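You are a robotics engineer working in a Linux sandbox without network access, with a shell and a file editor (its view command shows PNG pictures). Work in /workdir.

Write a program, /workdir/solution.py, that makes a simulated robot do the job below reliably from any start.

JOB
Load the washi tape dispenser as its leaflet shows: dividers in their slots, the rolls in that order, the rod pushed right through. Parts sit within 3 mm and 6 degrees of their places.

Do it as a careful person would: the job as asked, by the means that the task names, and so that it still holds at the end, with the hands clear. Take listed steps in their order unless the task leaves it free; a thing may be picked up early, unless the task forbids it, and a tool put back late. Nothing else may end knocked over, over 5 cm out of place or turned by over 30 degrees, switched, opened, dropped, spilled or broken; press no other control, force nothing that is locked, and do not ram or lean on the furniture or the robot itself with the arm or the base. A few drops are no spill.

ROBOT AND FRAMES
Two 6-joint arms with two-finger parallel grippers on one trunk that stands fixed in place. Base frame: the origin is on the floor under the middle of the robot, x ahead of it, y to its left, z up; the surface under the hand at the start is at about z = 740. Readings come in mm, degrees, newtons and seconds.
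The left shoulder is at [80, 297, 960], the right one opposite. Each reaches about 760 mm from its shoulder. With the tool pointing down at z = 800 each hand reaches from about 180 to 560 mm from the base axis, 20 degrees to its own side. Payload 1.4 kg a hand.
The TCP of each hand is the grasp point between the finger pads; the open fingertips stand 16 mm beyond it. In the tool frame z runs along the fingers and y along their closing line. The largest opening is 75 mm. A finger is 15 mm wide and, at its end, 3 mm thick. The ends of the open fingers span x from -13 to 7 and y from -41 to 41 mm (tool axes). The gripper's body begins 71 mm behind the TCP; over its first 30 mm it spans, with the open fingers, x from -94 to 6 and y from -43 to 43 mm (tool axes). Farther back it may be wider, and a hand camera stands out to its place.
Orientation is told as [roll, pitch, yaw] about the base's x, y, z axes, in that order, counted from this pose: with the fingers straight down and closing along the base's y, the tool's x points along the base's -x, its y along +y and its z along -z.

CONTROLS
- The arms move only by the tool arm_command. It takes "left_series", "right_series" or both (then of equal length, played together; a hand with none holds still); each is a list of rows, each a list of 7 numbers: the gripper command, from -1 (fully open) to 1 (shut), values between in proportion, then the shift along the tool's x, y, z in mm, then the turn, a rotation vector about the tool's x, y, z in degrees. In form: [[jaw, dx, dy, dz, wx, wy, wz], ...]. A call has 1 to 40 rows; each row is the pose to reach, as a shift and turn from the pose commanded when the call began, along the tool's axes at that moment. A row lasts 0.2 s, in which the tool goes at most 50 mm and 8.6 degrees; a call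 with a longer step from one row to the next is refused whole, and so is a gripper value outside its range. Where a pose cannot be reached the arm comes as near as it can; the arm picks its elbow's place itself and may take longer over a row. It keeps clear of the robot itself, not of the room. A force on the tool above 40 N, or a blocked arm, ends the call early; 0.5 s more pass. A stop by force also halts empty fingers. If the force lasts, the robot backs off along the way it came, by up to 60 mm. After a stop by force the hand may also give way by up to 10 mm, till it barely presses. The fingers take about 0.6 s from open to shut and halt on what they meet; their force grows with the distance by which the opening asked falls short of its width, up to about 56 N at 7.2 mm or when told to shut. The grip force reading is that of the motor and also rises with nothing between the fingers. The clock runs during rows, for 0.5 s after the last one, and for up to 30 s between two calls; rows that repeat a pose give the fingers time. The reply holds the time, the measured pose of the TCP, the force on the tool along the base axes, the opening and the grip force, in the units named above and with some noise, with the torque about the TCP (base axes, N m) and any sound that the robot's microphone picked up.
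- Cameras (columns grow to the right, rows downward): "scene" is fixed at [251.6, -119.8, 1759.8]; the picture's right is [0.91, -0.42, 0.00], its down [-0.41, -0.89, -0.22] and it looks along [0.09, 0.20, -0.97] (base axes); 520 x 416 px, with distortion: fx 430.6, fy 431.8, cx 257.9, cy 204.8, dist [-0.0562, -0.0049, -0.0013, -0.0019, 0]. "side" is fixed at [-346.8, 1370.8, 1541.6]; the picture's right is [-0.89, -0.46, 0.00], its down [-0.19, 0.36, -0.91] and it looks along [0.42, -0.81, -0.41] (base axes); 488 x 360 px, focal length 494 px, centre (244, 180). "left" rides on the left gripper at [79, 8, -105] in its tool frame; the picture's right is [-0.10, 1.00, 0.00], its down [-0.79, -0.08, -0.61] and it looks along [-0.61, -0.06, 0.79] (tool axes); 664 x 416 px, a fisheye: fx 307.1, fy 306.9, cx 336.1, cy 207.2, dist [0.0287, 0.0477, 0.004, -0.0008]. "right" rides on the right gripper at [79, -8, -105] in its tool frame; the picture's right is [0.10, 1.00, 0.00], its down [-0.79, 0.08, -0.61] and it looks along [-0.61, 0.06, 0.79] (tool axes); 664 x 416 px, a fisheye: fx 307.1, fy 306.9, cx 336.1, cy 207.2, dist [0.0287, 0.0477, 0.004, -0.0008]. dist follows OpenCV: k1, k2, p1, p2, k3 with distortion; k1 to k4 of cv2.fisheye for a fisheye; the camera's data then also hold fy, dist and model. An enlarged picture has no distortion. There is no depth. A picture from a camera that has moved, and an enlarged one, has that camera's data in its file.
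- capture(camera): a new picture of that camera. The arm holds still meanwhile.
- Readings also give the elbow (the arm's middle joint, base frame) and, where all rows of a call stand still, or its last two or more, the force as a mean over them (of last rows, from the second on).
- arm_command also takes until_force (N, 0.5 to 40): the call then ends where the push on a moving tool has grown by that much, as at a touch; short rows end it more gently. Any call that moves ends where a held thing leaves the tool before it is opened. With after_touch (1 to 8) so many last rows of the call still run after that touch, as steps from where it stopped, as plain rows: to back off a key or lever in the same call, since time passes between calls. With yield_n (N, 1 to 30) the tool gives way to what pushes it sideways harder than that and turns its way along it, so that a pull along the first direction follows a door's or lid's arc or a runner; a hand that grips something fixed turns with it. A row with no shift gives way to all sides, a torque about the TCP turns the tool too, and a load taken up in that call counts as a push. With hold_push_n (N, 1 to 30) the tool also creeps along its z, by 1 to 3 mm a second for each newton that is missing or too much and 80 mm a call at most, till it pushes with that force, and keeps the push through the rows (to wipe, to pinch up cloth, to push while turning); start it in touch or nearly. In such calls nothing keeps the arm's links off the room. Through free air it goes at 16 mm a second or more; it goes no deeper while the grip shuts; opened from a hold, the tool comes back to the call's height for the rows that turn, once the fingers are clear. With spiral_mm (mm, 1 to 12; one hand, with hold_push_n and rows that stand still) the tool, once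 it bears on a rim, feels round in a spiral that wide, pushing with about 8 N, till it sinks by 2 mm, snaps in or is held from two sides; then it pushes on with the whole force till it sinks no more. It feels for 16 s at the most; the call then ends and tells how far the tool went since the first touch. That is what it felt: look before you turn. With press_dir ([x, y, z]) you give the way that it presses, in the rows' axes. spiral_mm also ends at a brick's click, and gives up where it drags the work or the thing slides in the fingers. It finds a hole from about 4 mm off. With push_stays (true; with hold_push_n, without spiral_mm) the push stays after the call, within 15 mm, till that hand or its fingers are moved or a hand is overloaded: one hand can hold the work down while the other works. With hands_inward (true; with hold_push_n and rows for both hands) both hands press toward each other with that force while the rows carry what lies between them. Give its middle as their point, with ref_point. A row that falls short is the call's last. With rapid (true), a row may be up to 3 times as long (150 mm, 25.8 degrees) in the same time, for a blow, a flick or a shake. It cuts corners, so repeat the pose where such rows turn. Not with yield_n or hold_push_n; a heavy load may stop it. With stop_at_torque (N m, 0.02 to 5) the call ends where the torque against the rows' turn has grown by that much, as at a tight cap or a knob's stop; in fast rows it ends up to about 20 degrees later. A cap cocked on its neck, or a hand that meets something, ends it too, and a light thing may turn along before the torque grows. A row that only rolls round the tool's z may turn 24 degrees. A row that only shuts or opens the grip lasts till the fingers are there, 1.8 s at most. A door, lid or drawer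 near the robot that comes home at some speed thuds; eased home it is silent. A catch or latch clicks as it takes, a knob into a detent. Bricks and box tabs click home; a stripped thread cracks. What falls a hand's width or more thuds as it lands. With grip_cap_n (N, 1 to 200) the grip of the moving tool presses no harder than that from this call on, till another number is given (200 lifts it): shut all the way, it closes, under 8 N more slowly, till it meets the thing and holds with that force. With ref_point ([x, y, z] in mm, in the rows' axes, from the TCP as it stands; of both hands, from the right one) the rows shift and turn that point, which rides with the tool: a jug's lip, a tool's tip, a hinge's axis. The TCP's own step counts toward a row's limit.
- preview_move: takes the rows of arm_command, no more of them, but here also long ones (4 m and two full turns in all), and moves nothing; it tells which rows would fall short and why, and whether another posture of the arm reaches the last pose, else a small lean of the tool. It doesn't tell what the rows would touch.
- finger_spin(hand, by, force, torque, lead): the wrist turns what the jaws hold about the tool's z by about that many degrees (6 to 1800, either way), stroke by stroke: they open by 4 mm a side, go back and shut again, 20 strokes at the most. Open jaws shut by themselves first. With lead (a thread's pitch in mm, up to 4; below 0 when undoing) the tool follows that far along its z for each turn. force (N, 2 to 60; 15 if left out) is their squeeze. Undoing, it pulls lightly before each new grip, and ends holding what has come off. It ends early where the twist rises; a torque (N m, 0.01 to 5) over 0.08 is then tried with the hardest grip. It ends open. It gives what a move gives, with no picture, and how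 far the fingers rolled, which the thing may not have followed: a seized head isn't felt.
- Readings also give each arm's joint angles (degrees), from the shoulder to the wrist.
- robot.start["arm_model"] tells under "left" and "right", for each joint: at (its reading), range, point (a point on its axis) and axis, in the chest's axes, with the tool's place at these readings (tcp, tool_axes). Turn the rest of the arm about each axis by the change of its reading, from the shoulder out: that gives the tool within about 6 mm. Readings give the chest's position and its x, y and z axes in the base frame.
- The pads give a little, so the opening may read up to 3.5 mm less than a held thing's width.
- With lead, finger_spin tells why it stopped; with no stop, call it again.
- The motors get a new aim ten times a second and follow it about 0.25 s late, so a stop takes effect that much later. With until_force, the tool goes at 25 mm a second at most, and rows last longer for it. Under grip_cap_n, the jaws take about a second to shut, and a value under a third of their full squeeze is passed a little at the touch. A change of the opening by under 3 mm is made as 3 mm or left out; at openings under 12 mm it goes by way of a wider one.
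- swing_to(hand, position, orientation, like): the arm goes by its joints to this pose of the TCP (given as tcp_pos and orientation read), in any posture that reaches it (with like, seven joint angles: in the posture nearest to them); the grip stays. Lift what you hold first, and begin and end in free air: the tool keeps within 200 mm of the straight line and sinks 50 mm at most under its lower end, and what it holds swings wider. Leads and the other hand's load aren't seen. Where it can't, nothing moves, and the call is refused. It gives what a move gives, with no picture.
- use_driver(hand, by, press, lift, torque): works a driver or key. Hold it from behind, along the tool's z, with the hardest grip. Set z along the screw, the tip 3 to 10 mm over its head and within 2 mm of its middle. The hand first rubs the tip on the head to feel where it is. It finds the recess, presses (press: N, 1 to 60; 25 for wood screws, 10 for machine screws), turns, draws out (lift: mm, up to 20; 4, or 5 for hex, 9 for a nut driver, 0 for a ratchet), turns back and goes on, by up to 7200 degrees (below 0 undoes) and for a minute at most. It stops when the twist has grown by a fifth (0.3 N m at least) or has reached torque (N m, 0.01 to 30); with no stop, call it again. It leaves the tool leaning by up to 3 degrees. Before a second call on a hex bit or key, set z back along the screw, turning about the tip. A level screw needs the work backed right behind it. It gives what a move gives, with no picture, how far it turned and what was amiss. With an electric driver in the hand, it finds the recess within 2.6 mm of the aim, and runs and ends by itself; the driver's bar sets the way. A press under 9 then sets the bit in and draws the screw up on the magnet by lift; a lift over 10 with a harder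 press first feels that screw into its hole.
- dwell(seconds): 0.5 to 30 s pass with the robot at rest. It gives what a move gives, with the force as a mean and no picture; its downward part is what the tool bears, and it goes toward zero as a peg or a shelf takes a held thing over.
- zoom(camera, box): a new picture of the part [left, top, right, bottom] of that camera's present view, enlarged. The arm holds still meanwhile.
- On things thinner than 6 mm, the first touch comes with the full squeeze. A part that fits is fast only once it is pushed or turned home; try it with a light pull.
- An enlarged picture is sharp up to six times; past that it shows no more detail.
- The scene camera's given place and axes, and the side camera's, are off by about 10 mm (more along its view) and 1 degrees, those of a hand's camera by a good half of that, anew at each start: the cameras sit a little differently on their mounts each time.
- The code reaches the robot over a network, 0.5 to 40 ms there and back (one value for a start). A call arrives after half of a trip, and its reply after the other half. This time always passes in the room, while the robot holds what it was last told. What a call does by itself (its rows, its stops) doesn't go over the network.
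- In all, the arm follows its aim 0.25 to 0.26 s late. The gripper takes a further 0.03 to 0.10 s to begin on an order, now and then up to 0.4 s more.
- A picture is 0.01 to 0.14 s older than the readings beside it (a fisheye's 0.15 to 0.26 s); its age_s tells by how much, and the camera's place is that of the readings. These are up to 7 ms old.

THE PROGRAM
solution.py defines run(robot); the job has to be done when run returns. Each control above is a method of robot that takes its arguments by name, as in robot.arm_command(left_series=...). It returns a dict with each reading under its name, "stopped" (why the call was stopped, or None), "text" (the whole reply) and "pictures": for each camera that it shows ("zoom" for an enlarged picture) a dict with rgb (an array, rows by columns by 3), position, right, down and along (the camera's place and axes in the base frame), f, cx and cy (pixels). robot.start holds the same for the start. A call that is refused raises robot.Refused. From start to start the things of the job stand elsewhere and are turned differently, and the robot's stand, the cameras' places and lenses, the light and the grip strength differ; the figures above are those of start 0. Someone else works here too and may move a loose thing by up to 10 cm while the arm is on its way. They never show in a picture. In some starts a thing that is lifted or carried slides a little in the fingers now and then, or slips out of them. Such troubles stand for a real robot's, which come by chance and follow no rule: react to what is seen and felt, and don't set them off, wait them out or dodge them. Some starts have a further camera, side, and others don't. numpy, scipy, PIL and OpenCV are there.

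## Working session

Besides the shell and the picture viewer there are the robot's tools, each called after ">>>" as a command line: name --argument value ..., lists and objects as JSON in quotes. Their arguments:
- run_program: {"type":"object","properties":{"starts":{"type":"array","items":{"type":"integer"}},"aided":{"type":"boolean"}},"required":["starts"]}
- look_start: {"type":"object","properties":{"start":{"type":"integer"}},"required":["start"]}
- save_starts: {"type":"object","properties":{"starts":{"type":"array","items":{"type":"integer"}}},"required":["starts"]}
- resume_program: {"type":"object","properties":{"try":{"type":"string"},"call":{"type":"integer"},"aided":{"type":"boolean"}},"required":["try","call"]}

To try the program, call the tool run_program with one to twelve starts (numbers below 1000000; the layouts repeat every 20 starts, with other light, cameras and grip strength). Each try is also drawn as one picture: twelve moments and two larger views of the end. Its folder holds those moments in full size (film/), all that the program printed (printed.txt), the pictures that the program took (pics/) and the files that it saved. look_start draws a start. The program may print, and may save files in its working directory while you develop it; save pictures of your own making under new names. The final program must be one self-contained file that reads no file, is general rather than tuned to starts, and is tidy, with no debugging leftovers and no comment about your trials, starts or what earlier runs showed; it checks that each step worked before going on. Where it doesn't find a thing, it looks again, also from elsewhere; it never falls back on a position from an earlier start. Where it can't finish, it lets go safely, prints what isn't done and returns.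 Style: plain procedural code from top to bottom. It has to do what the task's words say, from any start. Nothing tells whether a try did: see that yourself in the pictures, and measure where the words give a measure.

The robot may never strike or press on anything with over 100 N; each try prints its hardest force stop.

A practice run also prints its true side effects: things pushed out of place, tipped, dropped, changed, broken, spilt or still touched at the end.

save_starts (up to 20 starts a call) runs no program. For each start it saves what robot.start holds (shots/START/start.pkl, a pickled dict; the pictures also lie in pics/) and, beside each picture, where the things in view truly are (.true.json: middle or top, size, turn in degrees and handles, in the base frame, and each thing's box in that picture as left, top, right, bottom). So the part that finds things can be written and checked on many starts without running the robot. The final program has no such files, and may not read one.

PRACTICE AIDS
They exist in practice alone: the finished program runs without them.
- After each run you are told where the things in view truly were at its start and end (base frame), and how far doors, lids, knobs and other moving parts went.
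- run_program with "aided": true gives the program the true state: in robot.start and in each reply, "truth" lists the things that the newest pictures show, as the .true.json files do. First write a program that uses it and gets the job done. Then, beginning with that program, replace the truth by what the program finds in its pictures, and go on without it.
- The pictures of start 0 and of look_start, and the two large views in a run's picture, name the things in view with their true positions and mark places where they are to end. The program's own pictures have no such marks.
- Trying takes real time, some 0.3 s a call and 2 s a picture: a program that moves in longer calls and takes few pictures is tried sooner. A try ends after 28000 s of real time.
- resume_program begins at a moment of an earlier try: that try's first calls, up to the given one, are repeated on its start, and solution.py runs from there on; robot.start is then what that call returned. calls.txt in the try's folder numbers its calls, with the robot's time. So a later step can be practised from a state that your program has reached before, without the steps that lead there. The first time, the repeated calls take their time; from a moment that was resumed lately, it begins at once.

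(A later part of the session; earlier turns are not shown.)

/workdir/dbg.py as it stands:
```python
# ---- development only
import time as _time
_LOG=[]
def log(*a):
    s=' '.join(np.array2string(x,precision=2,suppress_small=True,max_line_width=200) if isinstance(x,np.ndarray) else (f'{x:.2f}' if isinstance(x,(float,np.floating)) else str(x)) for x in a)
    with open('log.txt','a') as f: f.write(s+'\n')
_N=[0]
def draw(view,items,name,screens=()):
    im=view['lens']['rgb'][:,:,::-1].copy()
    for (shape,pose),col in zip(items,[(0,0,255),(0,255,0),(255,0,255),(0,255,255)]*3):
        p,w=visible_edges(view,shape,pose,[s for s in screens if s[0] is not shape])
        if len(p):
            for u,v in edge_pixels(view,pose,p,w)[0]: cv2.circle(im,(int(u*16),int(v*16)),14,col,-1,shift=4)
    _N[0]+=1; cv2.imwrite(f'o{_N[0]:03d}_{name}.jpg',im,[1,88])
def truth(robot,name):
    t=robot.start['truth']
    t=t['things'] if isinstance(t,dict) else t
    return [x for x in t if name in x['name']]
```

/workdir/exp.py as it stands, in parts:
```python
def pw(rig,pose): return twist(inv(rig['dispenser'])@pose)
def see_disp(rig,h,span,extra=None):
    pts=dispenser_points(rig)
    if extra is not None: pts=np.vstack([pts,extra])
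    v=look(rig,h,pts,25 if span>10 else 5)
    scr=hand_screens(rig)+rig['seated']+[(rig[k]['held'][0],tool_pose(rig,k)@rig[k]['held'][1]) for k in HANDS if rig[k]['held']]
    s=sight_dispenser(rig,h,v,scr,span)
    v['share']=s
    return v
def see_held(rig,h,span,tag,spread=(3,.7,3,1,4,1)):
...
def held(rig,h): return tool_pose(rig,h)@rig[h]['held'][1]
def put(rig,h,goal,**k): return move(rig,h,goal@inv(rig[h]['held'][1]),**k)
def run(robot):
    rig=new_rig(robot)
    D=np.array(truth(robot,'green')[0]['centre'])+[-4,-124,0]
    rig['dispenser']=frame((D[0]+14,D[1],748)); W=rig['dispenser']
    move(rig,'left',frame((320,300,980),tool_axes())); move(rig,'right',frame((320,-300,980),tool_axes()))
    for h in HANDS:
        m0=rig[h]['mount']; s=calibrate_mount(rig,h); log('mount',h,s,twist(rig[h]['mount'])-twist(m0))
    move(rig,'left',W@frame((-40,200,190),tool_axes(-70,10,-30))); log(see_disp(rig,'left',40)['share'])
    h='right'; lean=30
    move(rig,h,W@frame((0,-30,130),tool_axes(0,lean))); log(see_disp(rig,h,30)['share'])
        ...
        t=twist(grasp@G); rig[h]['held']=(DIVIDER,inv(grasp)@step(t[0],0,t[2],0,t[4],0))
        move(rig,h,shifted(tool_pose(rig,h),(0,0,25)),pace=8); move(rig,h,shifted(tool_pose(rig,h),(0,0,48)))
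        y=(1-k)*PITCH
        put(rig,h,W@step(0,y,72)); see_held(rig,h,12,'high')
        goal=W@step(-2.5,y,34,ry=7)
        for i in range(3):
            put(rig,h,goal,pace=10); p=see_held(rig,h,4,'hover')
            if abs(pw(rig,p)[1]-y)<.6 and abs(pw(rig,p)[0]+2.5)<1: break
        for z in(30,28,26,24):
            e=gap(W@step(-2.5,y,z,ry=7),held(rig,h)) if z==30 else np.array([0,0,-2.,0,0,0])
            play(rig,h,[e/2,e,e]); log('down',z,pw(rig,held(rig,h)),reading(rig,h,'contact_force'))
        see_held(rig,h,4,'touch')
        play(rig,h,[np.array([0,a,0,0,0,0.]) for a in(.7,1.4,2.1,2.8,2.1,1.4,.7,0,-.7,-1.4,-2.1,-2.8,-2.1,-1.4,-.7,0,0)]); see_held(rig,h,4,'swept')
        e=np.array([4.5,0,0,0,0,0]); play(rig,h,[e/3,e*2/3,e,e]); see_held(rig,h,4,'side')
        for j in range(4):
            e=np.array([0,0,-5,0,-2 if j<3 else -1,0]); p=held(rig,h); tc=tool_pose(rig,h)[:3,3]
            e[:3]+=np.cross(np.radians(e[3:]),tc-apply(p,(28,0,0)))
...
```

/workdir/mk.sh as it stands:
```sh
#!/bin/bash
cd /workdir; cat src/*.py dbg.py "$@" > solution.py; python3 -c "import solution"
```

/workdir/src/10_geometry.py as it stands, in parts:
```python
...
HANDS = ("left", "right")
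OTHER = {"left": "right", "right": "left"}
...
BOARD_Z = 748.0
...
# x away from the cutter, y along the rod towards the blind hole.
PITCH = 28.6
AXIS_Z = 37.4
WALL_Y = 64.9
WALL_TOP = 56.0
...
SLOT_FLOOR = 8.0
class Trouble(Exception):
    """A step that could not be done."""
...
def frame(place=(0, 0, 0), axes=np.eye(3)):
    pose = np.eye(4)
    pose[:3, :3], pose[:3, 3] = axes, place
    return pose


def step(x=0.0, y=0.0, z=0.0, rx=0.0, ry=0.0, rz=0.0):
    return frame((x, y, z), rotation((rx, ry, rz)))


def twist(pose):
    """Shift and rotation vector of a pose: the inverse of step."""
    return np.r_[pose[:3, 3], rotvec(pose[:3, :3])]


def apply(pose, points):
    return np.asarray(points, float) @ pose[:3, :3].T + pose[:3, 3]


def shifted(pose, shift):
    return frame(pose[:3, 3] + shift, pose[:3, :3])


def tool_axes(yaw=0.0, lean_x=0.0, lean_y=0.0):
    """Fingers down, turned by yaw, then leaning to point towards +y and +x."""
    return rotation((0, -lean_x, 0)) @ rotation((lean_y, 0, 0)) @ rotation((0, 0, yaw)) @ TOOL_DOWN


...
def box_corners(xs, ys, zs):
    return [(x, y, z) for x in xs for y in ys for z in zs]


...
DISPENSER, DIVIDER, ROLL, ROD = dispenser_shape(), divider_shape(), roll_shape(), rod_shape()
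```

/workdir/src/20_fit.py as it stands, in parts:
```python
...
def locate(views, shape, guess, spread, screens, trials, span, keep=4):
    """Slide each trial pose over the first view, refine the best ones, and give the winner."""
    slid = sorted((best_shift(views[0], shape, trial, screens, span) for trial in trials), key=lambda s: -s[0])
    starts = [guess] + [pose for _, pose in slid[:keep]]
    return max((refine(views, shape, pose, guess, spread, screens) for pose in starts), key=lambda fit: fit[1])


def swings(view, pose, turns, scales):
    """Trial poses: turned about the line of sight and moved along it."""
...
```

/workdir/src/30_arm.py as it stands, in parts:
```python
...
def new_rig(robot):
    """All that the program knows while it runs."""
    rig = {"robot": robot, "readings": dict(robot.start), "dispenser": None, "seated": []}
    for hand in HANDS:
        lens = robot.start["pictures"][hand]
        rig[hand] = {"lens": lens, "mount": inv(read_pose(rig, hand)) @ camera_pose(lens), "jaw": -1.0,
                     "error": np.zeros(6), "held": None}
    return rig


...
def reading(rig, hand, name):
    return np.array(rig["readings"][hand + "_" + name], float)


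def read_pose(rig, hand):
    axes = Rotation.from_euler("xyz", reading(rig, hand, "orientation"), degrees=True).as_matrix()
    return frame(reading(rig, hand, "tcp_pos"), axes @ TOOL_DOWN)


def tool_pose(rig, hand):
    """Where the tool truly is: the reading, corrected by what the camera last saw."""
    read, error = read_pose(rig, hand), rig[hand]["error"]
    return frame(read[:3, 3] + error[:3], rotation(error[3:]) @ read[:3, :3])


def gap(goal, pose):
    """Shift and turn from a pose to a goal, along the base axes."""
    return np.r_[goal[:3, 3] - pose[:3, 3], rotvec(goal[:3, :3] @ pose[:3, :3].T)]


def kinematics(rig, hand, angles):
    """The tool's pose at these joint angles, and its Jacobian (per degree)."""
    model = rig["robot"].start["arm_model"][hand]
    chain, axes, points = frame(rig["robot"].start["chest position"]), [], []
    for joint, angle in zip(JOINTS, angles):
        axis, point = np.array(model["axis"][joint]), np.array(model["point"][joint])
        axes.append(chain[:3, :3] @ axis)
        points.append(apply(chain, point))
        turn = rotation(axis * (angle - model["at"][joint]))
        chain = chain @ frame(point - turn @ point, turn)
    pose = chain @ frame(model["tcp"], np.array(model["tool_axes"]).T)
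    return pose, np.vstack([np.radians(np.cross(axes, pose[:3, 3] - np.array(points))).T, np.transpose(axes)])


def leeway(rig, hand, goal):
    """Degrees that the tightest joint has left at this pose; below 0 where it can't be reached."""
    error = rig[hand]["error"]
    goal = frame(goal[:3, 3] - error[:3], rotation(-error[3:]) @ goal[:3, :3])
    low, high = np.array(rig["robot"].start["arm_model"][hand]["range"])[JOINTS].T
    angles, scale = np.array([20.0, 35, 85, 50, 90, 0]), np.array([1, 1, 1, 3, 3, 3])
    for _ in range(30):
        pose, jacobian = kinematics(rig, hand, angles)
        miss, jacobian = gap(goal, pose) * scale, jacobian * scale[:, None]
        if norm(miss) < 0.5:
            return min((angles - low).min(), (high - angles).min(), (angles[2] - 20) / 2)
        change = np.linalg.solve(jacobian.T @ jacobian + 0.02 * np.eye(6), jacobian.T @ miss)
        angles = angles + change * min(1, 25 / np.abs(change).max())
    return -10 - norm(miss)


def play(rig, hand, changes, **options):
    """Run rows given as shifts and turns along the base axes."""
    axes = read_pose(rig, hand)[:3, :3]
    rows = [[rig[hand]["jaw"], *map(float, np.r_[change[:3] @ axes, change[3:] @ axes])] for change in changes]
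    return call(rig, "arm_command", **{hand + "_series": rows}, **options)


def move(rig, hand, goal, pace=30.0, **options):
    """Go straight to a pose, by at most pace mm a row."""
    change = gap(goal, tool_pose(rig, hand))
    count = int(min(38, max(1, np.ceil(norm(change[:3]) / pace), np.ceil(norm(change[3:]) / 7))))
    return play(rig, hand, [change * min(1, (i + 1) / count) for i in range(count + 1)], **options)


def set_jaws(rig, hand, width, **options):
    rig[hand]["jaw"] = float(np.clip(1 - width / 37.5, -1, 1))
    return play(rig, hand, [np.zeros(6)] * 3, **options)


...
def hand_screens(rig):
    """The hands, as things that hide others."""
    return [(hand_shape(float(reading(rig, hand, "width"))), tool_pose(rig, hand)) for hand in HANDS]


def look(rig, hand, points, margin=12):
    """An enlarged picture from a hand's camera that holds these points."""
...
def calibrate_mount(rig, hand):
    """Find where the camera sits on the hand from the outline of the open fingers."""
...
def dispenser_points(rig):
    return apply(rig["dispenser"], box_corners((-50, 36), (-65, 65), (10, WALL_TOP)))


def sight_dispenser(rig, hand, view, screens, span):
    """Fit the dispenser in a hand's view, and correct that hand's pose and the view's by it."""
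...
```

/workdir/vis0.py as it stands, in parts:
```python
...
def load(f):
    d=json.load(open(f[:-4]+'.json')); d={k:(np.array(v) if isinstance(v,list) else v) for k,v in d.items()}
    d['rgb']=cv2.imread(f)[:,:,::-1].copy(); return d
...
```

View /workdir/v/a.png

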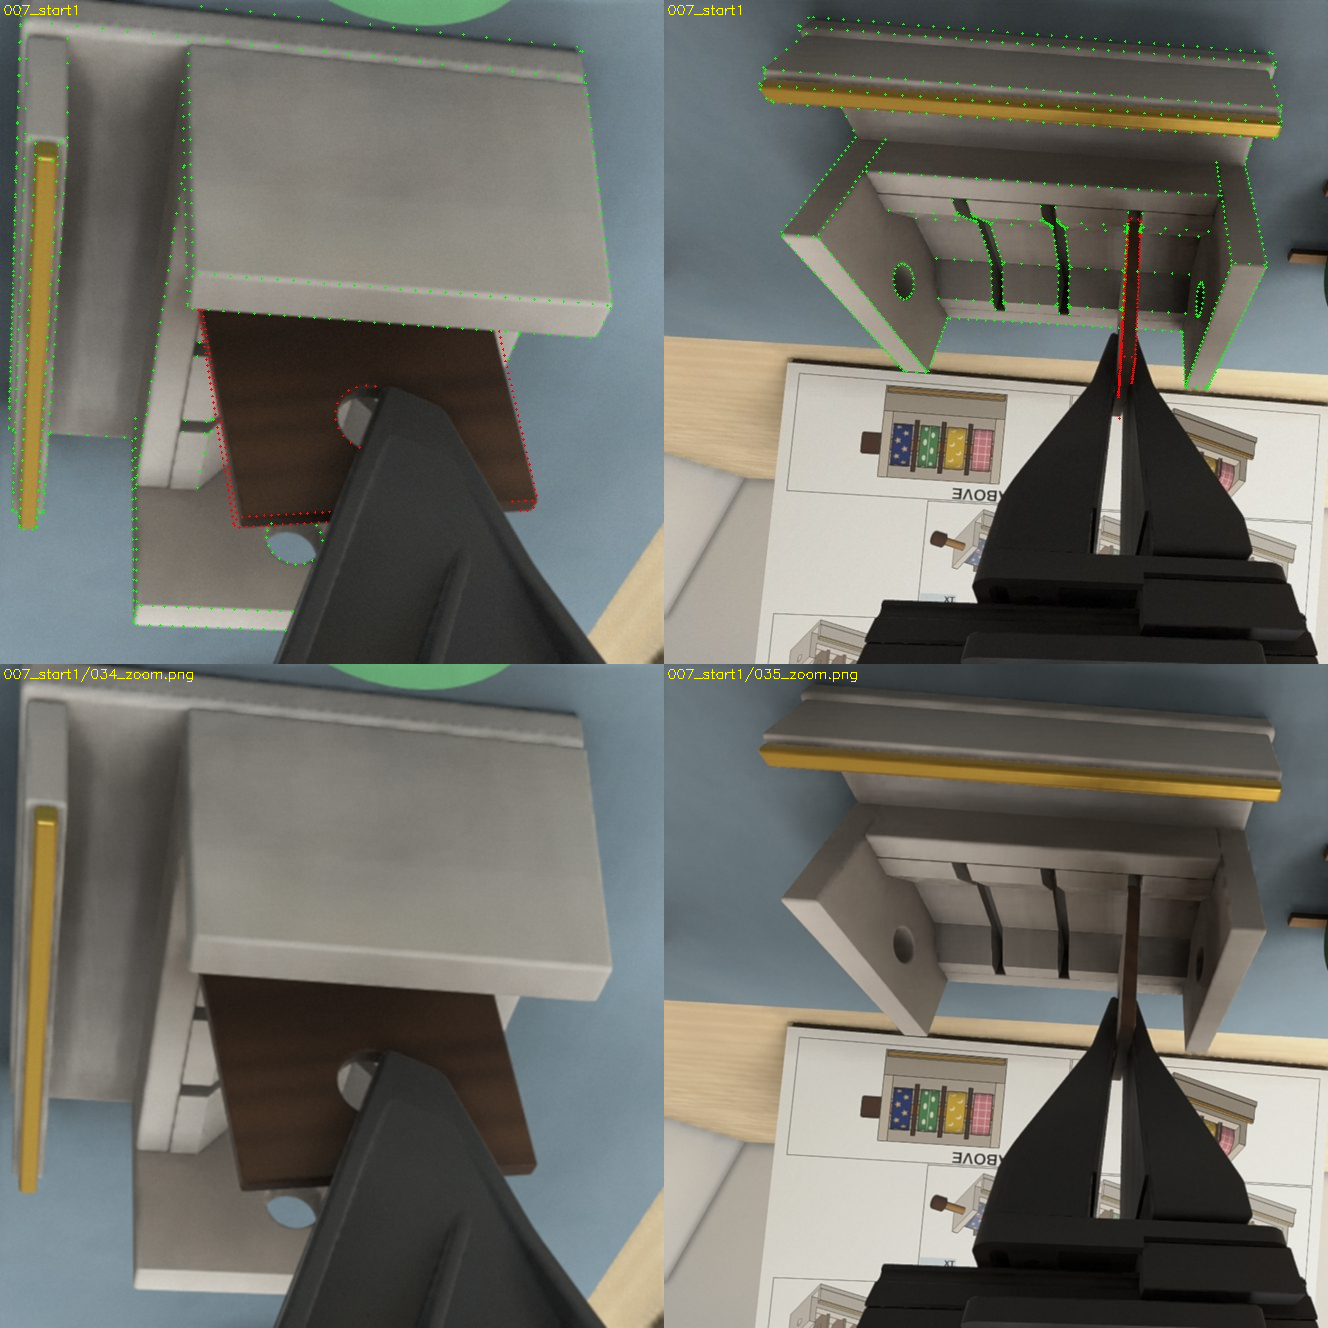

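```bash
cd /workdir; python3 - <<'E'
import re
s=open('src/30_arm.py').read()
s=s.replace('''rig = {"robot": robot, "readings": dict(robot.start), "dispenser": None, "seated": []}''','''rig = {"robot": robot, "readings": dict(robot.start), "arms": robot.start["arm_model"],
           "dispenser": None, "seated": []}''')
s=s.replace('''model = rig["robot"].start["arm_model"][hand]''','''model = rig["arms"][hand]''')
s=s.replace('''frame(rig["robot"].start["chest position"])''','''frame(rig["readings"]["chest position"])''')
s=s.replace('''np.array(rig["robot"].start["arm_model"][hand]["range"])''','''np.array(rig["arms"][hand]["range"])''')
open('src/30_arm.py','w').write(s)
E
cat >> dbg.py <<'E'
import pickle as _pickle
class Counted:
    def __init__(s,robot,n=0): s.r=robot; s.n=n; s.start=robot.start; s.Refused=robot.Refused
    def __getattr__(s,name):
        f=getattr(s.r,name)
        def g(**k):
            s.n+=1
            return f(**k)
        return g
def checkpoint(rig,name):
    d={k:v for k,v in rig.items() if k!='robot'}; d['n']=rig['robot'].n
    d['readings']={k:v for k,v in d['readings'].items() if k!='pictures'}
    _pickle.dump(d,open(f'cp_{name}.pkl','wb')); log('checkpoint',name,rig['robot'].n)
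def restore(robot,path):
    d=_pickle.load(open('/workdir/runs/'+path,'rb')); d['robot']=Counted(robot,d['n']); return d
E
python3 - <<'E'
s=open('/workdir/exp.py').read()
i=s.index("        for z in(30,28,26,24):")
s=s[:i]+'''        checkpoint(rig,'hover')
        attempt(rig,h,y)
        return
def attempt(rig,h,y):
    W=rig['dispenser']
    e=gap(W@step(-2.5,y,30,ry=7),held(rig,h)); play(rig,h,[e/2,e,e]); see_held(rig,h,4,'low')
    down=list(map(float,np.array([0,0,-1.])@read_pose(rig,h)[:3,:3]))
    r=play(rig,h,[np.zeros(6)]*3,hold_push_n=2,press_dir=down); log(r['text'][:300]); see_held(rig,h,4,'touch')
    for a in (3,-6,7,-8,9,-5):
        n=int(abs(a)/.5)
        r=play(rig,h,[np.array([0,a*(i+1)/n,0,0,0,0]) for i in range(n)],hold_push_n=2,press_dir=down); see_held(rig,h,4,'sweep%d'%a)
'''
s=s.replace("rig=new_rig(robot)","rig=new_rig(Counted(robot))")
open('/workdir/exp.py','w').write(s)
E
./mk.sh exp.py
```

```text
(no output)
```

>>> run_program --starts '[1]' --aided true

```text
start 1: the program ran to its end; ended at 52 s after 48 calls; force stops 0; side effects: tape divider0 is still touched; picture: runs/008_start1/film.png
truly, at the start (base frame, mm): wooden divider middle [434.0, -204.0, 772.0], turned -90.0 degrees; wooden divider middle [434.0, -244.0, 772.0], turned -90.0 degrees; wooden divider middle [434.0, -284.0, 772.0], turned -90.0 degrees; pink washi roll middle [404.0, 192.0, 771.0], turned 0.0 degrees; yellow washi roll middle [404.0, 296.0, 771.0], turned 0.0 degrees; green washi roll middle [404.0, 140.0, 771.0], turned 0.0 degrees; blue washi roll middle [404.0, 244.0, 771.0], turned 0.0 degrees; knobbed rod middle [299.0, -241.0, 766.0], turned 1.0 degrees; tape dispenser middle [400.0, 16.0, 776.0], turned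 -90.0 degrees; tape project board middle [384.0, -4.0, 753.0], turned -90.0 degrees; dispenser leaflet middle [663.0, 2.0, 873.0], turned -93.0 degrees
truly, at the end (base frame, mm): wooden divider middle [415.0, 45.0, 794.0], turned -90.0 degrees; wooden divider middle [434.0, -244.0, 772.0], turned -90.0 degrees; wooden divider middle [434.0, -284.0, 772.0], turned -90.0 degrees; pink washi roll middle [404.0, 192.0, 771.0], turned 0.0 degrees; yellow washi roll middle [404.0, 296.0, 771.0], turned 0.0 degrees; green washi roll middle [404.0, 140.0, 771.0], turned 0.0 degrees; blue washi roll middle [404.0, 244.0, 771.0], turned 0.0 degrees; knobbed rod middle [299.0, -241.0, 766.0], turned 1.0 degrees; tape dispenser middle [400.0, 16.0, 776.0], turned -90.0 degrees; tape project board middle [384.0, -4.0, 753.0], turned -90.0 degrees; dispenser leaflet middle [663.0, 2.0, 873.0], turned -93.0 degrees; painting cloth middle [611.0, 507.0, 760.0], its own corners [[593.0, 504.0, 741.0], [552.0, 426.0, 747.0], [656.0, 477.0, 741.0], [706.0, 613.0, 758.0]], 29% lying open
```

```bash
cd /workdir; ./lg 1
```

```text
/workdir/runs/008_start1
mount left 0.73 [-2.03 3.91 -5.88 0.65 0.31 -0.2]
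mount right 0.83 [-0.58 1.62 8.04 0.53 0.73 0.13]
0.71
0.74
pick 0.80 [-8.37 4.04 -0.71 0.6 1.4 -0.07] tool [-29.78 -2.36 -36.69 0.54 -1.36 -0.39]
pick 0.75 [-0.05 1.02 -1.49 -0.12 0.84 0.38] tool [-0.82 -2.08 -1.46 0.3 -1.1 -0.13]
pick 0.78 [-0.12 0.08 0.07 0.03 0.05 -0.05] tool [-0.41 0.54 1.03 -0.31 -0.25 -0.04]
closed 3.6 49.6 18.90
high shares 0.67 0.74 0.65 part [5.18 28.95 71.31 0.52 -0.27 -0.3] dG [2.22 -0.14 -0.1 -0.08 -0.59 -0.1] F [-2.7 -4. -1.4]
hover shares 0.61 0.69 0.65 part [-1.66 28.58 33.19 -0.2 6.5 -0.24] dG [0.45 0.02 -0.58 -0.13 -0.22 0.05] F [-2.6 -2.4 -0.9]
checkpoint hover 24
low shares 0.60 0.69 0.65 part [-3.11 28.87 29.9 0.07 7.03 0.06] dG [-0.31 -0.01 0.52 -0.01 -0.04 -0.01] F [3.2 2.6 -0.1]
time_s: 30.1
left_tcp_pos: [373.9, 214.8, 939.0]
left_orientation: [-0.6, -31.6, -72.2]
left_contact_force: [-0.3, 0.4, -0.2]
left_mean force: [-0.53, 0.27, 0.09]
left_ft_torque: [-0.01, -0.01, 0.03]
left_width: 75.0
left_grip_force: 0.2
left_joint angles: [7.1, 3.8, 0.0, 110.9, 51.5, 61.3, -61.8]
l
touch shares 0.61 0.68 0.64 part [-3.53 28.68 28.17 0.07 7.12 0.05] dG [-0.34 0. 0.11 0.03 0.05 0.01] F [-5.2 -5.1 1.4]
sweep3 shares 0.60 0.62 0.64 part [-2.59 29.03 23. -0.15 7.1 0.21] dG [0.88 -0.02 -0.48 -0.12 0.15 -0.02] F [-3.6 -6.2 1.8]
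sweep-6 shares 0.61 0.69 0.65 part [-2.5 29.01 22.98 0.74 7.06 -0.01] dG [-0.29 -0.06 -0.15 0.02 -0.07 -0.09] F [3.4 3.8 6.]
sweep7 shares 0.59 0.68 0.64 part [-2.44 29.05 22.82 -0.08 7.52 -0.] dG [-0.02 0.01 0.06 -0.06 0.05 0.06] F [-2.4 -3.5 5.]
sweep-8 shares 0.61 0.67 0.65 part [-2.16 29.03 22.53 0.75 7.02 -0.] dG [0.08 0.01 -0.41 -0.01 0.06 -0.04] F [1.4 2.7 2.6]
sweep9 shares 0.62 0.69 0.64 part [-2.13 29.07 22.32 -0.21 7.64 0.] dG [-0.14 -0.01 0.09 -0.02 0.11 0.06] F [-2.8 -4.3 3.8]
sweep-5 shares 0.61 0.68 0.64 part [-1.99 29.04 22.41 0.19 7.27 0.01] dG [0.1 -0.02 -0.1 -0.02 -0.02 -0.06] F [1.9 3. 3.2]
```

```bash
cd /workdir; cat > exp2.py <<'E'
def zig(a,n): 
    t=(np.arange(n)+1)/n
    return a*(2/np.pi)*np.arcsin(np.sin(2*np.pi*t))
def press(rig,h,changes,f,way=(0,0,-1.)):
    return play(rig,h,changes,hold_push_n=f,press_dir=list(map(float,np.array(way)@read_pose(rig,h)[:3,:3])))
def attempt(rig,h,y):
    W=rig['dispenser']; T=5
    put(rig,h,W@step(-2.5,y,30,ry=T)); see_held(rig,h,4,'low')
    press(rig,h,[np.array([0,a,0,0,0,0]) for a in zig(4,28)],2); p=see_held(rig,h,4,'swept')
    press(rig,h,[np.array([6*min(1,(i+1)/8),a,0,0,0,0]) for i,a in enumerate(zig(3,20))],2); p=see_held(rig,h,4,'side')
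    e=gap(W@step(0,y,pw(rig,p)[2])@inv(rig[h]['held'][1]),tool_pose(rig,h)); e[2]=0; log('untilt',e)
    press(rig,h,[e*min(1,(i+1)/8)+[0,a,0,0,0,0] for i,a in enumerate(zig(3,20))],3); p=see_held(rig,h,4,'untilt')
    press(rig,h,[np.array([b,a,0,0,0,0]) for a,b in zip(zig(2,20),np.tile(zig(2,10),2))],5); p=see_held(rig,h,4,'home')
    set_jaws(rig,h,14); rig[h]['held']=None; rig['seated'].append((DIVIDER,W@step(0,y,8)))
    move(rig,h,shifted(tool_pose(rig,h),(0,0,45)),pace=8)
    v=see_disp(rig,h,10); v2=see_disp(rig,'left',5); scr=hand_screens(rig)+[(DISPENSER,W)]
    g=W@step(0,y,8); p,s=locate([v,v2],DIVIDER,g,(2,2,4,2,3,2),scr,[g],5); log('final',s,pw(rig,p)); draw(v,[(DIVIDER,p),(DISPENSER,W)],'final',scr+[(DIVIDER,p)])
def run(robot):
    rig=restore(robot,'008_start1/cp_hover.pkl')
    attempt(rig,'right',PITCH)
E
./mk.sh exp.py exp2.py
```

```text
(no output)
```

>>> resume_program --try "008_start1" --call 24 --aided true

```text
start 1: the program ran to its end; ended at 54 s after 19 calls; force stops 0; side effects: none; picture: runs/009_start1/film.png
truly, at the start (base frame, mm): wooden divider middle [434.0, -204.0, 772.0], turned -90.0 degrees; wooden divider middle [434.0, -244.0, 772.0], turned -90.0 degrees; wooden divider middle [434.0, -284.0, 772.0], turned -90.0 degrees; pink washi roll middle [404.0, 192.0, 771.0], turned 0.0 degrees; yellow washi roll middle [404.0, 296.0, 771.0], turned 0.0 degrees; green washi roll middle [404.0, 140.0, 771.0], turned 0.0 degrees; blue washi roll middle [404.0, 244.0, 771.0], turned 0.0 degrees; knobbed rod middle [299.0, -241.0, 766.0], turned 1.0 degrees; tape dispenser middle [400.0, 16.0, 776.0], turned -90.0 degrees; tape project board middle [384.0, -4.0, 753.0], turned -90.0 degrees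; dispenser leaflet middle [663.0, 2.0, 873.0], turned -93.0 degrees
truly, at the end (base frame, mm): wooden divider middle [415.0, 45.0, 780.0], turned -90.0 degrees; wooden divider middle [434.0, -244.0, 772.0], turned -90.0 degrees; wooden divider middle [434.0, -284.0, 772.0], turned -90.0 degrees; pink washi roll middle [404.0, 192.0, 771.0], turned 0.0 degrees; yellow washi roll middle [404.0, 296.0, 771.0], turned 0.0 degrees; green washi roll middle [404.0, 140.0, 771.0], turned 0.0 degrees; blue washi roll middle [404.0, 244.0, 771.0], turned 0.0 degrees; knobbed rod middle [299.0, -241.0, 766.0], turned 1.0 degrees; tape dispenser middle [400.0, 16.0, 776.0], turned -90.0 degrees; tape project board middle [384.0, -4.0, 753.0], turned -90.0 degrees; dispenser leaflet middle [663.0, 2.0, 873.0], turned -93.0 degrees; painting cloth middle [611.0, 507.0, 760.0], its own corners [[593.0, 504.0, 741.0], [552.0, 426.0, 747.0], [656.0, 477.0, 741.0], [706.0, 613.0, 758.0]], 29% lying open
```

```bash
cd /workdir; ./lg 1; ls runs; tail -30 runs/008_start1/calls.txt | head -12
```

```text
/workdir/runs/009_start1
low shares 0.60 0.65 0.65 part [-1.92 26.33 28.65 -0.18 5.48 -0.18] dG [0.06 -0.05 0.16 -0.02 0.26 -0.1] F [2.7 2.7 1.1]
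swept shares 0.59 0.67 0.67 part [-1.98 29.11 23.95 0.23 5.04 -0.07] dG [-0.1 -0.03 -0.01 -0.07 -0.2 0.05] F [-2. -3.1 3.7]
side shares 0.60 0.69 0.64 part [-1.07 28.28 16.66 -0.54 5.75 0.35] dG [0.07 -0.02 -0.29 -0.26 -0.11 0.2] F [-5. -3.8 3.2]
untilt [-3.05 -0.08 0. 0.54 -5.75 -0.35]
untilt shares 0.59 0.68 0.65 part [0.04 28.59 8.08 -0.05 0.44 0.24] dG [0.13 -0.08 -0.04 -0.06 0.22 -0.1] F [-4.7 -3.7 4.9]
home shares 0.59 0.69 0.66 part [0.13 28.77 7.88 0.13 0.05 0.07] dG [-0.14 -0.03 0.08 0.05 0.09 -0.07] F [-4.5 -3.4 7.9]
final 0.75 [-0.03 28.87 7.72 0.35 0.07 0.03]
002_start0
003_start13
004_start3
005_start0
005_start1
005_start2
005_start3
005_start4
005_start5
005_start6
005_start7
006_start1
007_start1
008_start1
009_start1
19 24.1 s arm_command
20 24.1 s zoom
21 24.4 s zoom
22 26.4 s arm_command
23 26.5 s zoom
24 26.7 s zoom
25 28.3 s arm_command
26 28.3 s zoom
27 28.5 s zoom
28 30.1 s arm_command
29 30.1 s zoom
30 30.3 s zoom
```

```bash
cd /workdir; sed -i 's/^PITCH = 28.6/PITCH = 28.75/' src/10_geometry.py
cat > src/50_parts.py <<'E'
# ---------------------------------------------------------------- holding and steering a part

def in_dispenser(rig, pose):
    return twist(inv(rig["dispenser"]) @ pose)


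def held_pose(rig, hand):
    return tool_pose(rig, hand) @ rig[hand]["grip"]


def screens_for(rig, shape_or_part):
    """All known things that may hide the given one."""
    screens = hand_screens(rig)
    if shape_or_part is not DISPENSER and rig["dispenser"] is not None:
        screens.append((DISPENSER, rig["dispenser"]))
    screens += [(part["shape"], part["pose"]) for part in rig["seated"] if part is not shape_or_part]
    for hand in HANDS:
        if rig[hand]["held"] is not None and rig[hand]["held"] is not shape_or_part:
            screens.append((rig[hand]["held"]["shape"], held_pose(rig, hand)))
    return screens


def watch(rig, hand, span, points=np.zeros((0, 3))):
    """A view of the dispenser, and of these points, with the hand's pose corrected by it."""
    for span in (span, 40):
        view = look(rig, hand, np.vstack([dispenser_points(rig), points]), 25 if span > 10 else 5)
        view["share"] = sight_dispenser(rig, hand, view, screens_for(rig, DISPENSER), span)
        if view["share"] > 0.35:
            return view
    draw(view, [(DISPENSER, rig["dispenser"])], "nodisp")  #dev
    raise Trouble("the dispenser is not to be seen")


def check_hold(rig, hand):
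    if reading(rig, hand, "width") < rig[hand]["held"]["thickness"] * 0.55:
        raise Trouble("the " + rig[hand]["held"]["name"] + " has left the fingers")


def sight_held(rig, hand, span=4):
    """Measure with both hands' cameras where the held part is. Gives its twist in the dispenser's frame."""
    check_hold(rig, hand)
    part = rig[hand]["held"]
    points = apply(held_pose(rig, hand), part["shape"]["points"])
    views = [watch(rig, OTHER[hand], 5, points), watch(rig, hand, span, points)]
    guess, screens = held_pose(rig, hand), screens_for(rig, part)
    for spread, turns, slide in ((1, (0,), 4), (3, (-16, -8, 0, 8, 16), 14)):
        trials = [guess @ step(0, 0, 0, *np.multiply(part["pivot"], turn)) for turn in turns]
        pose, share = locate(views, part["shape"], guess, np.multiply(part["play"], spread), screens, trials, slide, 2)
        if share > 0.42:
            break
    log("held", part["name"], views[0]["share"], views[1]["share"], share, in_dispenser(rig, pose), "dG", twist(inv(guess) @ pose), "F", reading(rig, hand, "contact_force"), rig["readings"]["time_s"])  #dev
    for view in views: draw(view, [(part["shape"], pose), (DISPENSER, rig["dispenser"])], "held", screens + [(part["shape"], pose)])  #dev
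    if share < 0.3:
        raise Trouble("the " + part["name"] + " is not to be seen in the fingers")
    rig[hand]["grip"] = inv(tool_pose(rig, hand)) @ pose
    return in_dispenser(rig, pose)


def carry(rig, hand, place, pace=20.0, **options):
    """Bring the held part to a pose given in the dispenser's frame."""
    reply = move(rig, hand, rig["dispenser"] @ place @ inv(rig[hand]["grip"]), pace, **options)
    check_hold(rig, hand)
    return reply


def steer(rig, hand, place, tolerance, tries=5):
    """Carry and look until the held part is at its place within the tolerances."""
    for _ in range(tries):
        carry(rig, hand, place, 8)
        found = sight_held(rig, hand)
        if (np.abs(found - twist(place)) < tolerance).all():
            break
    return found


def press(rig, hand, changes, force, way=(0, 0, -1)):
    """Run rows given in the dispenser's axes while pressing one way with a steady force."""
    axes = rig["dispenser"][:3, :3]
    changes = [np.r_[axes @ change[:3], axes @ change[3:]] for change in changes]
    way = axes @ way @ read_pose(rig, hand)[:3, :3]
    return play(rig, hand, changes, hold_push_n=force, press_dir=[float(value) for value in way])


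def zigzag(axis, amplitude, count, cycles=1):
    """Rows that go to one side, to the other and back."""
    phases = 2 * np.pi * cycles * np.arange(1, count + 1) / count
    return np.outer(amplitude * 2 / np.pi * np.arcsin(np.sin(phases)), np.eye(6)[axis])


def ramp(change, count, rise):
    return np.outer(np.minimum(1, np.arange(1, count + 1) / rise), change)


def lift(rig, hand, height, pace=20.0):
    return move(rig, hand, shifted(tool_pose(rig, hand), (0, 0, height)), pace)


def travel(rig, hand, goal):
    """Go to a pose by way of a height that clears everything on the board."""
    here = tool_pose(rig, hand)
    height = BOARD_Z + 125
    if here[2, 3] < height - 10 and norm((goal - here)[:2, 3]) > 15:
        lift(rig, hand, height - here[2, 3])
    move(rig, hand, shifted(goal, (0, 0, max(0, height - goal[2, 3]))), 35)
    if goal[2, 3] < height:
        move(rig, hand, goal)


def take_post(rig, hand):
    """Put the free hand where its camera sees the dispenser from the side."""
    side = 1 if hand == "left" else -1
    rig[hand]["jaw"] = -1.0
    travel(rig, hand, rig["dispenser"] @ frame((-40, side * 200, 190), tool_axes(-70 * side, 10, -30 * side)))
    watch(rig, hand, 40)


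def sight_loose(rig, hand, part, span):
    """Find a loose part near where it was last seen, in this hand's own reckoning."""
    guess = part["pose"]
    view = look(rig, hand, apply(guess, part["shape"]["points"]), 14 + 1.5 * span)
    screens = screens_for(rig, part)
    trials = swings(view, guess, (-4, 0, 4), (0.92, 0.96, 1, 1.04, 1.08)) if span > 6 else [guess]
    pose, share = locate([view], part["shape"], guess, (span, span, span, *part["sway"]), screens, trials, span)
    log("loose", part["name"], share, twist(inv(guess) @ pose))  #dev
    draw(view, [(part["shape"], pose)], "loose", screens)  #dev
    if share < 0.4:
        raise Trouble("the " + part["name"] + " is not where it was")
    part["pose"] = pose


def pick(rig, hand, part, grasp):
    """Come down on a part under the camera's eye, grip it and lift it clear."""
    rig[hand]["jaw"] = 1 - part["opening"] / 37.5
    travel(rig, hand, shifted(part["pose"] @ grasp, (0, 0, 50)))
    sight_loose(rig, hand, part, 20)
    move(rig, hand, shifted(part["pose"] @ grasp, (0, 0, 26)), 12)
    sight_loose(rig, hand, part, 5)
    for _ in range(4):
        move(rig, hand, part["pose"] @ grasp, 9)
        sight_loose(rig, hand, part, 4)
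        miss = twist(inv(part["pose"]) @ tool_pose(rig, hand) @ inv(grasp))[3:], (inv(part["pose"]) @ tool_pose(rig, hand) - grasp)[:3, 3]
        log("  miss", miss[1], miss[0])  #dev
        if (np.abs(miss[1]) < part["aim"]).all():
            break
    grip = inv(tool_pose(rig, hand)) @ part["pose"]
    grip[1, 3] = (inv(grasp))[1, 3]
    set_jaws(rig, hand, 0, grip_cap_n=part["squeeze"])
    log("closed", reading(rig, hand, "width"), reading(rig, hand, "grip_force"), rig["readings"]["time_s"])  #dev
    rig[hand]["held"], rig[hand]["grip"] = part, grip
    check_hold(rig, hand)
    lift(rig, hand, 24, 8)
    check_hold(rig, hand)


def let_go(rig, hand, width):
    part = rig[hand]["held"]
    part["pose"] = held_pose(rig, hand)
    set_jaws(rig, hand, width)
    rig[hand]["held"] = None


def sight_seated(rig, part, place):
    """Where a part that was put into the dispenser has come to rest, or None."""
    guess = rig["dispenser"] @ place
    part["pose"] = guess
    views = [watch(rig, hand, 6, apply(guess, part["shape"]["points"])) for hand in HANDS]
    screens = screens_for(rig, part)
    pose, share = locate(views, part["shape"], guess, (2, 3, 4, *part["sway"]), screens, [guess], 8)
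    log("seated", part["name"], share, in_dispenser(rig, pose))  #dev
    for view in views: draw(view, [(part["shape"], pose), (DISPENSER, rig["dispenser"])], "seated", screens + [(part["shape"], pose)])  #dev
    part["pose"] = pose
    return in_dispenser(rig, pose) - twist(place) if share > 0.35 else None


# ---------------------------------------------------------------- the three kinds of part

def new_divider(pose):
    return {"name": "divider", "shape": DIVIDER, "pose": pose, "thickness": 4, "opening": 22, "squeeze": 45,
            "aim": (2.5, 1.2, 2), "sway": (1.5, 1.5, 3), "play": (3, 0.7, 3, 1, 4, 1), "pivot": (0, 1, 0)}


def new_roll(colour, pose):
    return {"name": colour + " roll", "shape": ROLL, "pose": pose, "thickness": 20, "opening": 38, "squeeze": 20,
            "aim": (2.5, 2, 1.3), "sway": (1.5, 0.01, 3), "play": (3, 1, 3, 1.5, 0.01, 1.5), "pivot": (0, 0, 0)}


def new_rod(pose):
    return {"name": "rod", "shape": ROD, "pose": pose, "thickness": 24, "opening": 42, "squeeze": 45,
            "aim": (1.5, 2, 2), "sway": (1.5, 0.01, 3), "play": (1, 3, 3, 4, 0.01, 2), "pivot": (1, 0, 0)}


def choose_grasp(rig, hand, part, grasps, places):
    """The first grasp that leaves the joints room at the part and at its places."""
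    poses = [shifted(part["pose"], (0, 0, up)) for up in (0, 70)] + [rig["dispenser"] @ place for place in places]
    rooms = [min(leeway(rig, hand, pose @ grasp) for pose in poses) for grasp in grasps]
    log("rooms", np.array(rooms))  #dev
    return grasps[int(np.argmax(np.minimum(rooms, 18)))]


def set_divider(rig, hand, part, y):
    """Feel one lower corner into the slot, then the other, and press the divider down."""
    grasps = [frame((2, 0, 41), tool_axes(0, lean)) for lean in (25, 30, 35, 40, 45, 15)]
    pick(rig, hand, part, choose_grasp(rig, hand, part, grasps, [step(0, y, 8), step(0, y, 72)]))
    lift(rig, hand, 48)
    carry(rig, hand, step(0, y, 72))
    sight_held(rig, hand, 15)
    steer(rig, hand, step(-2.5, y, 60, ry=5), (3, 2, 3, 1.5, 2, 1.5))
    for attempt in range(4):
        steer(rig, hand, step(-2.5, y, 32, ry=5), (1.3, 1.5, 2, 1, 1.5, 0.8))
        press(rig, hand, zigzag(1, 4 + attempt, 28 + 4 * attempt), 2)
        found = sight_held(rig, hand)
        if found[2] < 26:
            press(rig, hand, ramp([3.5 - found[0], 0, 0, 0, 0, 0], 20, 8) + zigzag(1, 3 + attempt, 20), 2)
            found = sight_held(rig, hand)
        if found[2] < 21.5:
            break
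    for force in (3, 5, 8):
        change = gap(step(0, y, found[2]) @ inv(rig[hand]["grip"]), inv(rig["dispenser"]) @ tool_pose(rig, hand))
        press(rig, hand, ramp(change * (1, 1, 0, 1, 1, 1), 16, 7) + zigzag(1, 2, 16), force)
        found = sight_held(rig, hand)
        if found[2] < SLOT_FLOOR + 0.8:
            break
    let_go(rig, hand, 15)
    lift(rig, hand, 45, 10)
    rig["seated"].append(part)
    return sight_seated(rig, part, step(0, y, SLOT_FLOOR))


def set_roll(rig, hand, part, y):
    """Hold a roll by its rim, lower it between the dividers, and let it settle."""
    grasps = []
    for lean in (25, 30, 35, 40, 45, 15):
        grasps.append(frame((0, 0, 12), tool_axes(0, lean)) @ step(-3, 0, -16))
    pick(rig, hand, part, choose_grasp(rig, hand, part, grasps, [step(0, y, 45), step(0, y, 95)]))
    lift(rig, hand, 48)
    carry(rig, hand, step(0, y, 95))
    sight_held(rig, hand, 15)
    steer(rig, hand, step(0, y, 84), (2, 1, 2.5, 1.2, 90, 1.2))
    carry(rig, hand, step(0, y, 70), 4)
    found = sight_held(rig, hand)
    tips = apply(inv(rig[hand]["grip"]), box_corners((-8.3, 6), (0,), (16,)))
    low = WALL_TOP + 2 - tips[:, 2].min()
    steer(rig, hand, step(0, y, low + 5), (2, 2, 2.5, 2, 90, 2))
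    steer(rig, hand, step(0, y, low), (2, 2, 1.5, 2, 90, 2), 2)
    let_go(rig, hand, 26)
    lift(rig, hand, 40, 10)
    rig["seated"].append(part)
    return sight_seated(rig, part, step(0, y, 37))


def set_rod(rig, hand, part):
    """Thread the rod by its knob, then push the knob home with the shut fingers."""
    grasps = [frame((0, -12, -6), tool_axes(90, lean_x, lean_y)) @ step(1, 0, -16)
              for lean_y in (20, 10, 0) for lean_x in (0, 15, 30)]
    at = lambda depth: step(0, -WALL_Y - 125 + depth, AXIS_Z)
    pick(rig, hand, part, choose_grasp(rig, hand, part, grasps, [at(-15), at(110)]))
    lift(rig, hand, 50)
    carry(rig, hand, shifted(at(-20), (0, 0, 50)))
    sight_held(rig, hand, 25)
    steer(rig, hand, at(-12), (2, 3, 2, 1, 90, 1))
    steer(rig, hand, at(-4), (1, 2, 1, 0.6, 90, 0.6))
    for depth in (8, 24, 44, 74, 104):
        carry(rig, hand, at(depth), 4)
        sight_held(rig, hand)
    let_go(rig, hand, 36)
    move(rig, hand, shifted(tool_pose(rig, hand), (0, -35, 0)), 10)
    set_jaws(rig, hand, 0)
    rig["seated"].append(part)
    return sight_seated(rig, part, at(104))
E
cat > exp.py <<'E'
def run(robot):
    rig=new_rig(Counted(robot))
    D=np.array(truth(robot,'green')[0]['centre'])+[-4,-124,0]
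    rig['dispenser']=frame((D[0]+14,D[1],748)); W=rig['dispenser']
    move(rig,'left',frame((320,300,980),tool_axes())); move(rig,'right',frame((320,-300,980),tool_axes()))
    for h in HANDS:
        m0=rig[h]['mount']; s=calibrate_mount(rig,h); log('mount',h,s,twist(rig[h]['mount'])-twist(m0))
    take_post(rig,'right'); take_post(rig,'left')
    for k in range(3):
        log('RESULT',set_divider(rig,'right',new_divider(W@step(20,-220-40*k,0)),(1-k)*PITCH))
    checkpoint(rig,'div')
    rolls(rig)
def rolls(rig):
    W=rig['dispenser']
    take_post(rig,'right')
    for k,(c,y) in enumerate((('pink',176),('yellow',280),('green',124),('blue',228))):
        log('RESULT',set_roll(rig,'left',new_roll(c,W@step(-10,y,23)),(1.5-k)*PITCH))
    checkpoint(rig,'rolls')
    rod(rig)
def rod(rig):
    W=rig['dispenser']
    take_post(rig,'left')
    log('RESULT',set_rod(rig,'right',new_rod(W@step(-115,-309.5,18))))
E
./mk.sh exp.py
```

```text
(no output)
```

>>> run_program --starts '[1]' --aided true

```text
start 1: the program crashed; ended at 303 s after 301 calls; force stops 0; side effects: tape rod is still touched; picture: runs/010_start1/film.png
truly, at the start (base frame, mm): wooden divider middle [434.0, -204.0, 772.0], turned -90.0 degrees; wooden divider middle [434.0, -244.0, 772.0], turned -90.0 degrees; wooden divider middle [434.0, -284.0, 772.0], turned -90.0 degrees; pink washi roll middle [404.0, 192.0, 771.0], turned 0.0 degrees; yellow washi roll middle [404.0, 296.0, 771.0], turned 0.0 degrees; green washi roll middle [404.0, 140.0, 771.0], turned 0.0 degrees; blue washi roll middle [404.0, 244.0, 771.0], turned 0.0 degrees; knobbed rod middle [299.0, -241.0, 766.0], turned 1.0 degrees; tape dispenser middle [400.0, 16.0, 776.0], turned -90.0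 degrees; tape project board middle [384.0, -4.0, 753.0], turned -90.0 degrees; dispenser leaflet middle [663.0, 2.0, 873.0], turned -93.0 degrees
truly, at the end (base frame, mm): wooden divider middle [407.0, 154.0, 780.0], turned -87.0 degrees; wooden divider middle [408.0, 125.0, 780.0], turned -87.0 degrees; wooden divider middle [410.0, 97.0, 780.0], turned -87.0 degrees; pink washi roll middle [407.0, 169.0, 785.0], turned 2.0 degrees; yellow washi roll middle [408.0, 141.0, 785.0], turned -8.0 degrees; green washi roll middle [409.0, 112.0, 785.0], turned -8.0 degrees; blue washi roll middle [411.0, 83.0, 785.0], turned 2.0 degrees; knobbed rod middle [412.0, 28.0, 786.0], turned -141.0 degrees; tape project board middle [381.0, 71.0, 753.0], turned -89.0 degrees; tape dispenser middle [395.0, 125.0, 776.0], turned -87.0 degrees; dispenser leaflet middle [663.0, 2.0, 873.0], turned -93.0 degrees; painting cloth middle [611.0, 507.0, 760.0], its own corners [[593.0, 504.0, 741.0], [552.0, 426.0, 747.0], [656.0, 477.0, 741.0], [706.0, 613.0, 758.0]], 29% lying open
Traceback (most recent call last):
  File "solution.py", line 803, in run
    rolls(rig)
    ~~~~~^^^^^
  File "solution.py", line 810, in rolls
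    rod(rig)
    ~~~^^^^^
  File "solution.py", line 814, in rod
    log('RESULT',set_rod(rig,'right',new_rod(W@step(-115,-309.5,18))))
                 ~~~~~~~^^^^^^^^^^^^^^^^^^^^^^^^^^^^^^^^^^^^^^^^^^^^^
  File "solution.py", line 753, in set_rod
    sight_held(rig, hand)
    ~~~~~~~~~~^^^^^^^^^^^
  File "solution.py", line 533, in sight_held
    views = [watch(rig, OTHER[hand], 5, points), watch(rig, hand, span, points)]
                                                 ~~~~~^^^^^^^^^^^^^^^^^^^^^^^^^
  File "solution.py", line 520, in watch
    raise Trouble("the dispenser is not to be seen")
<run_path>.Trouble: the dispenser is not to be seen
```

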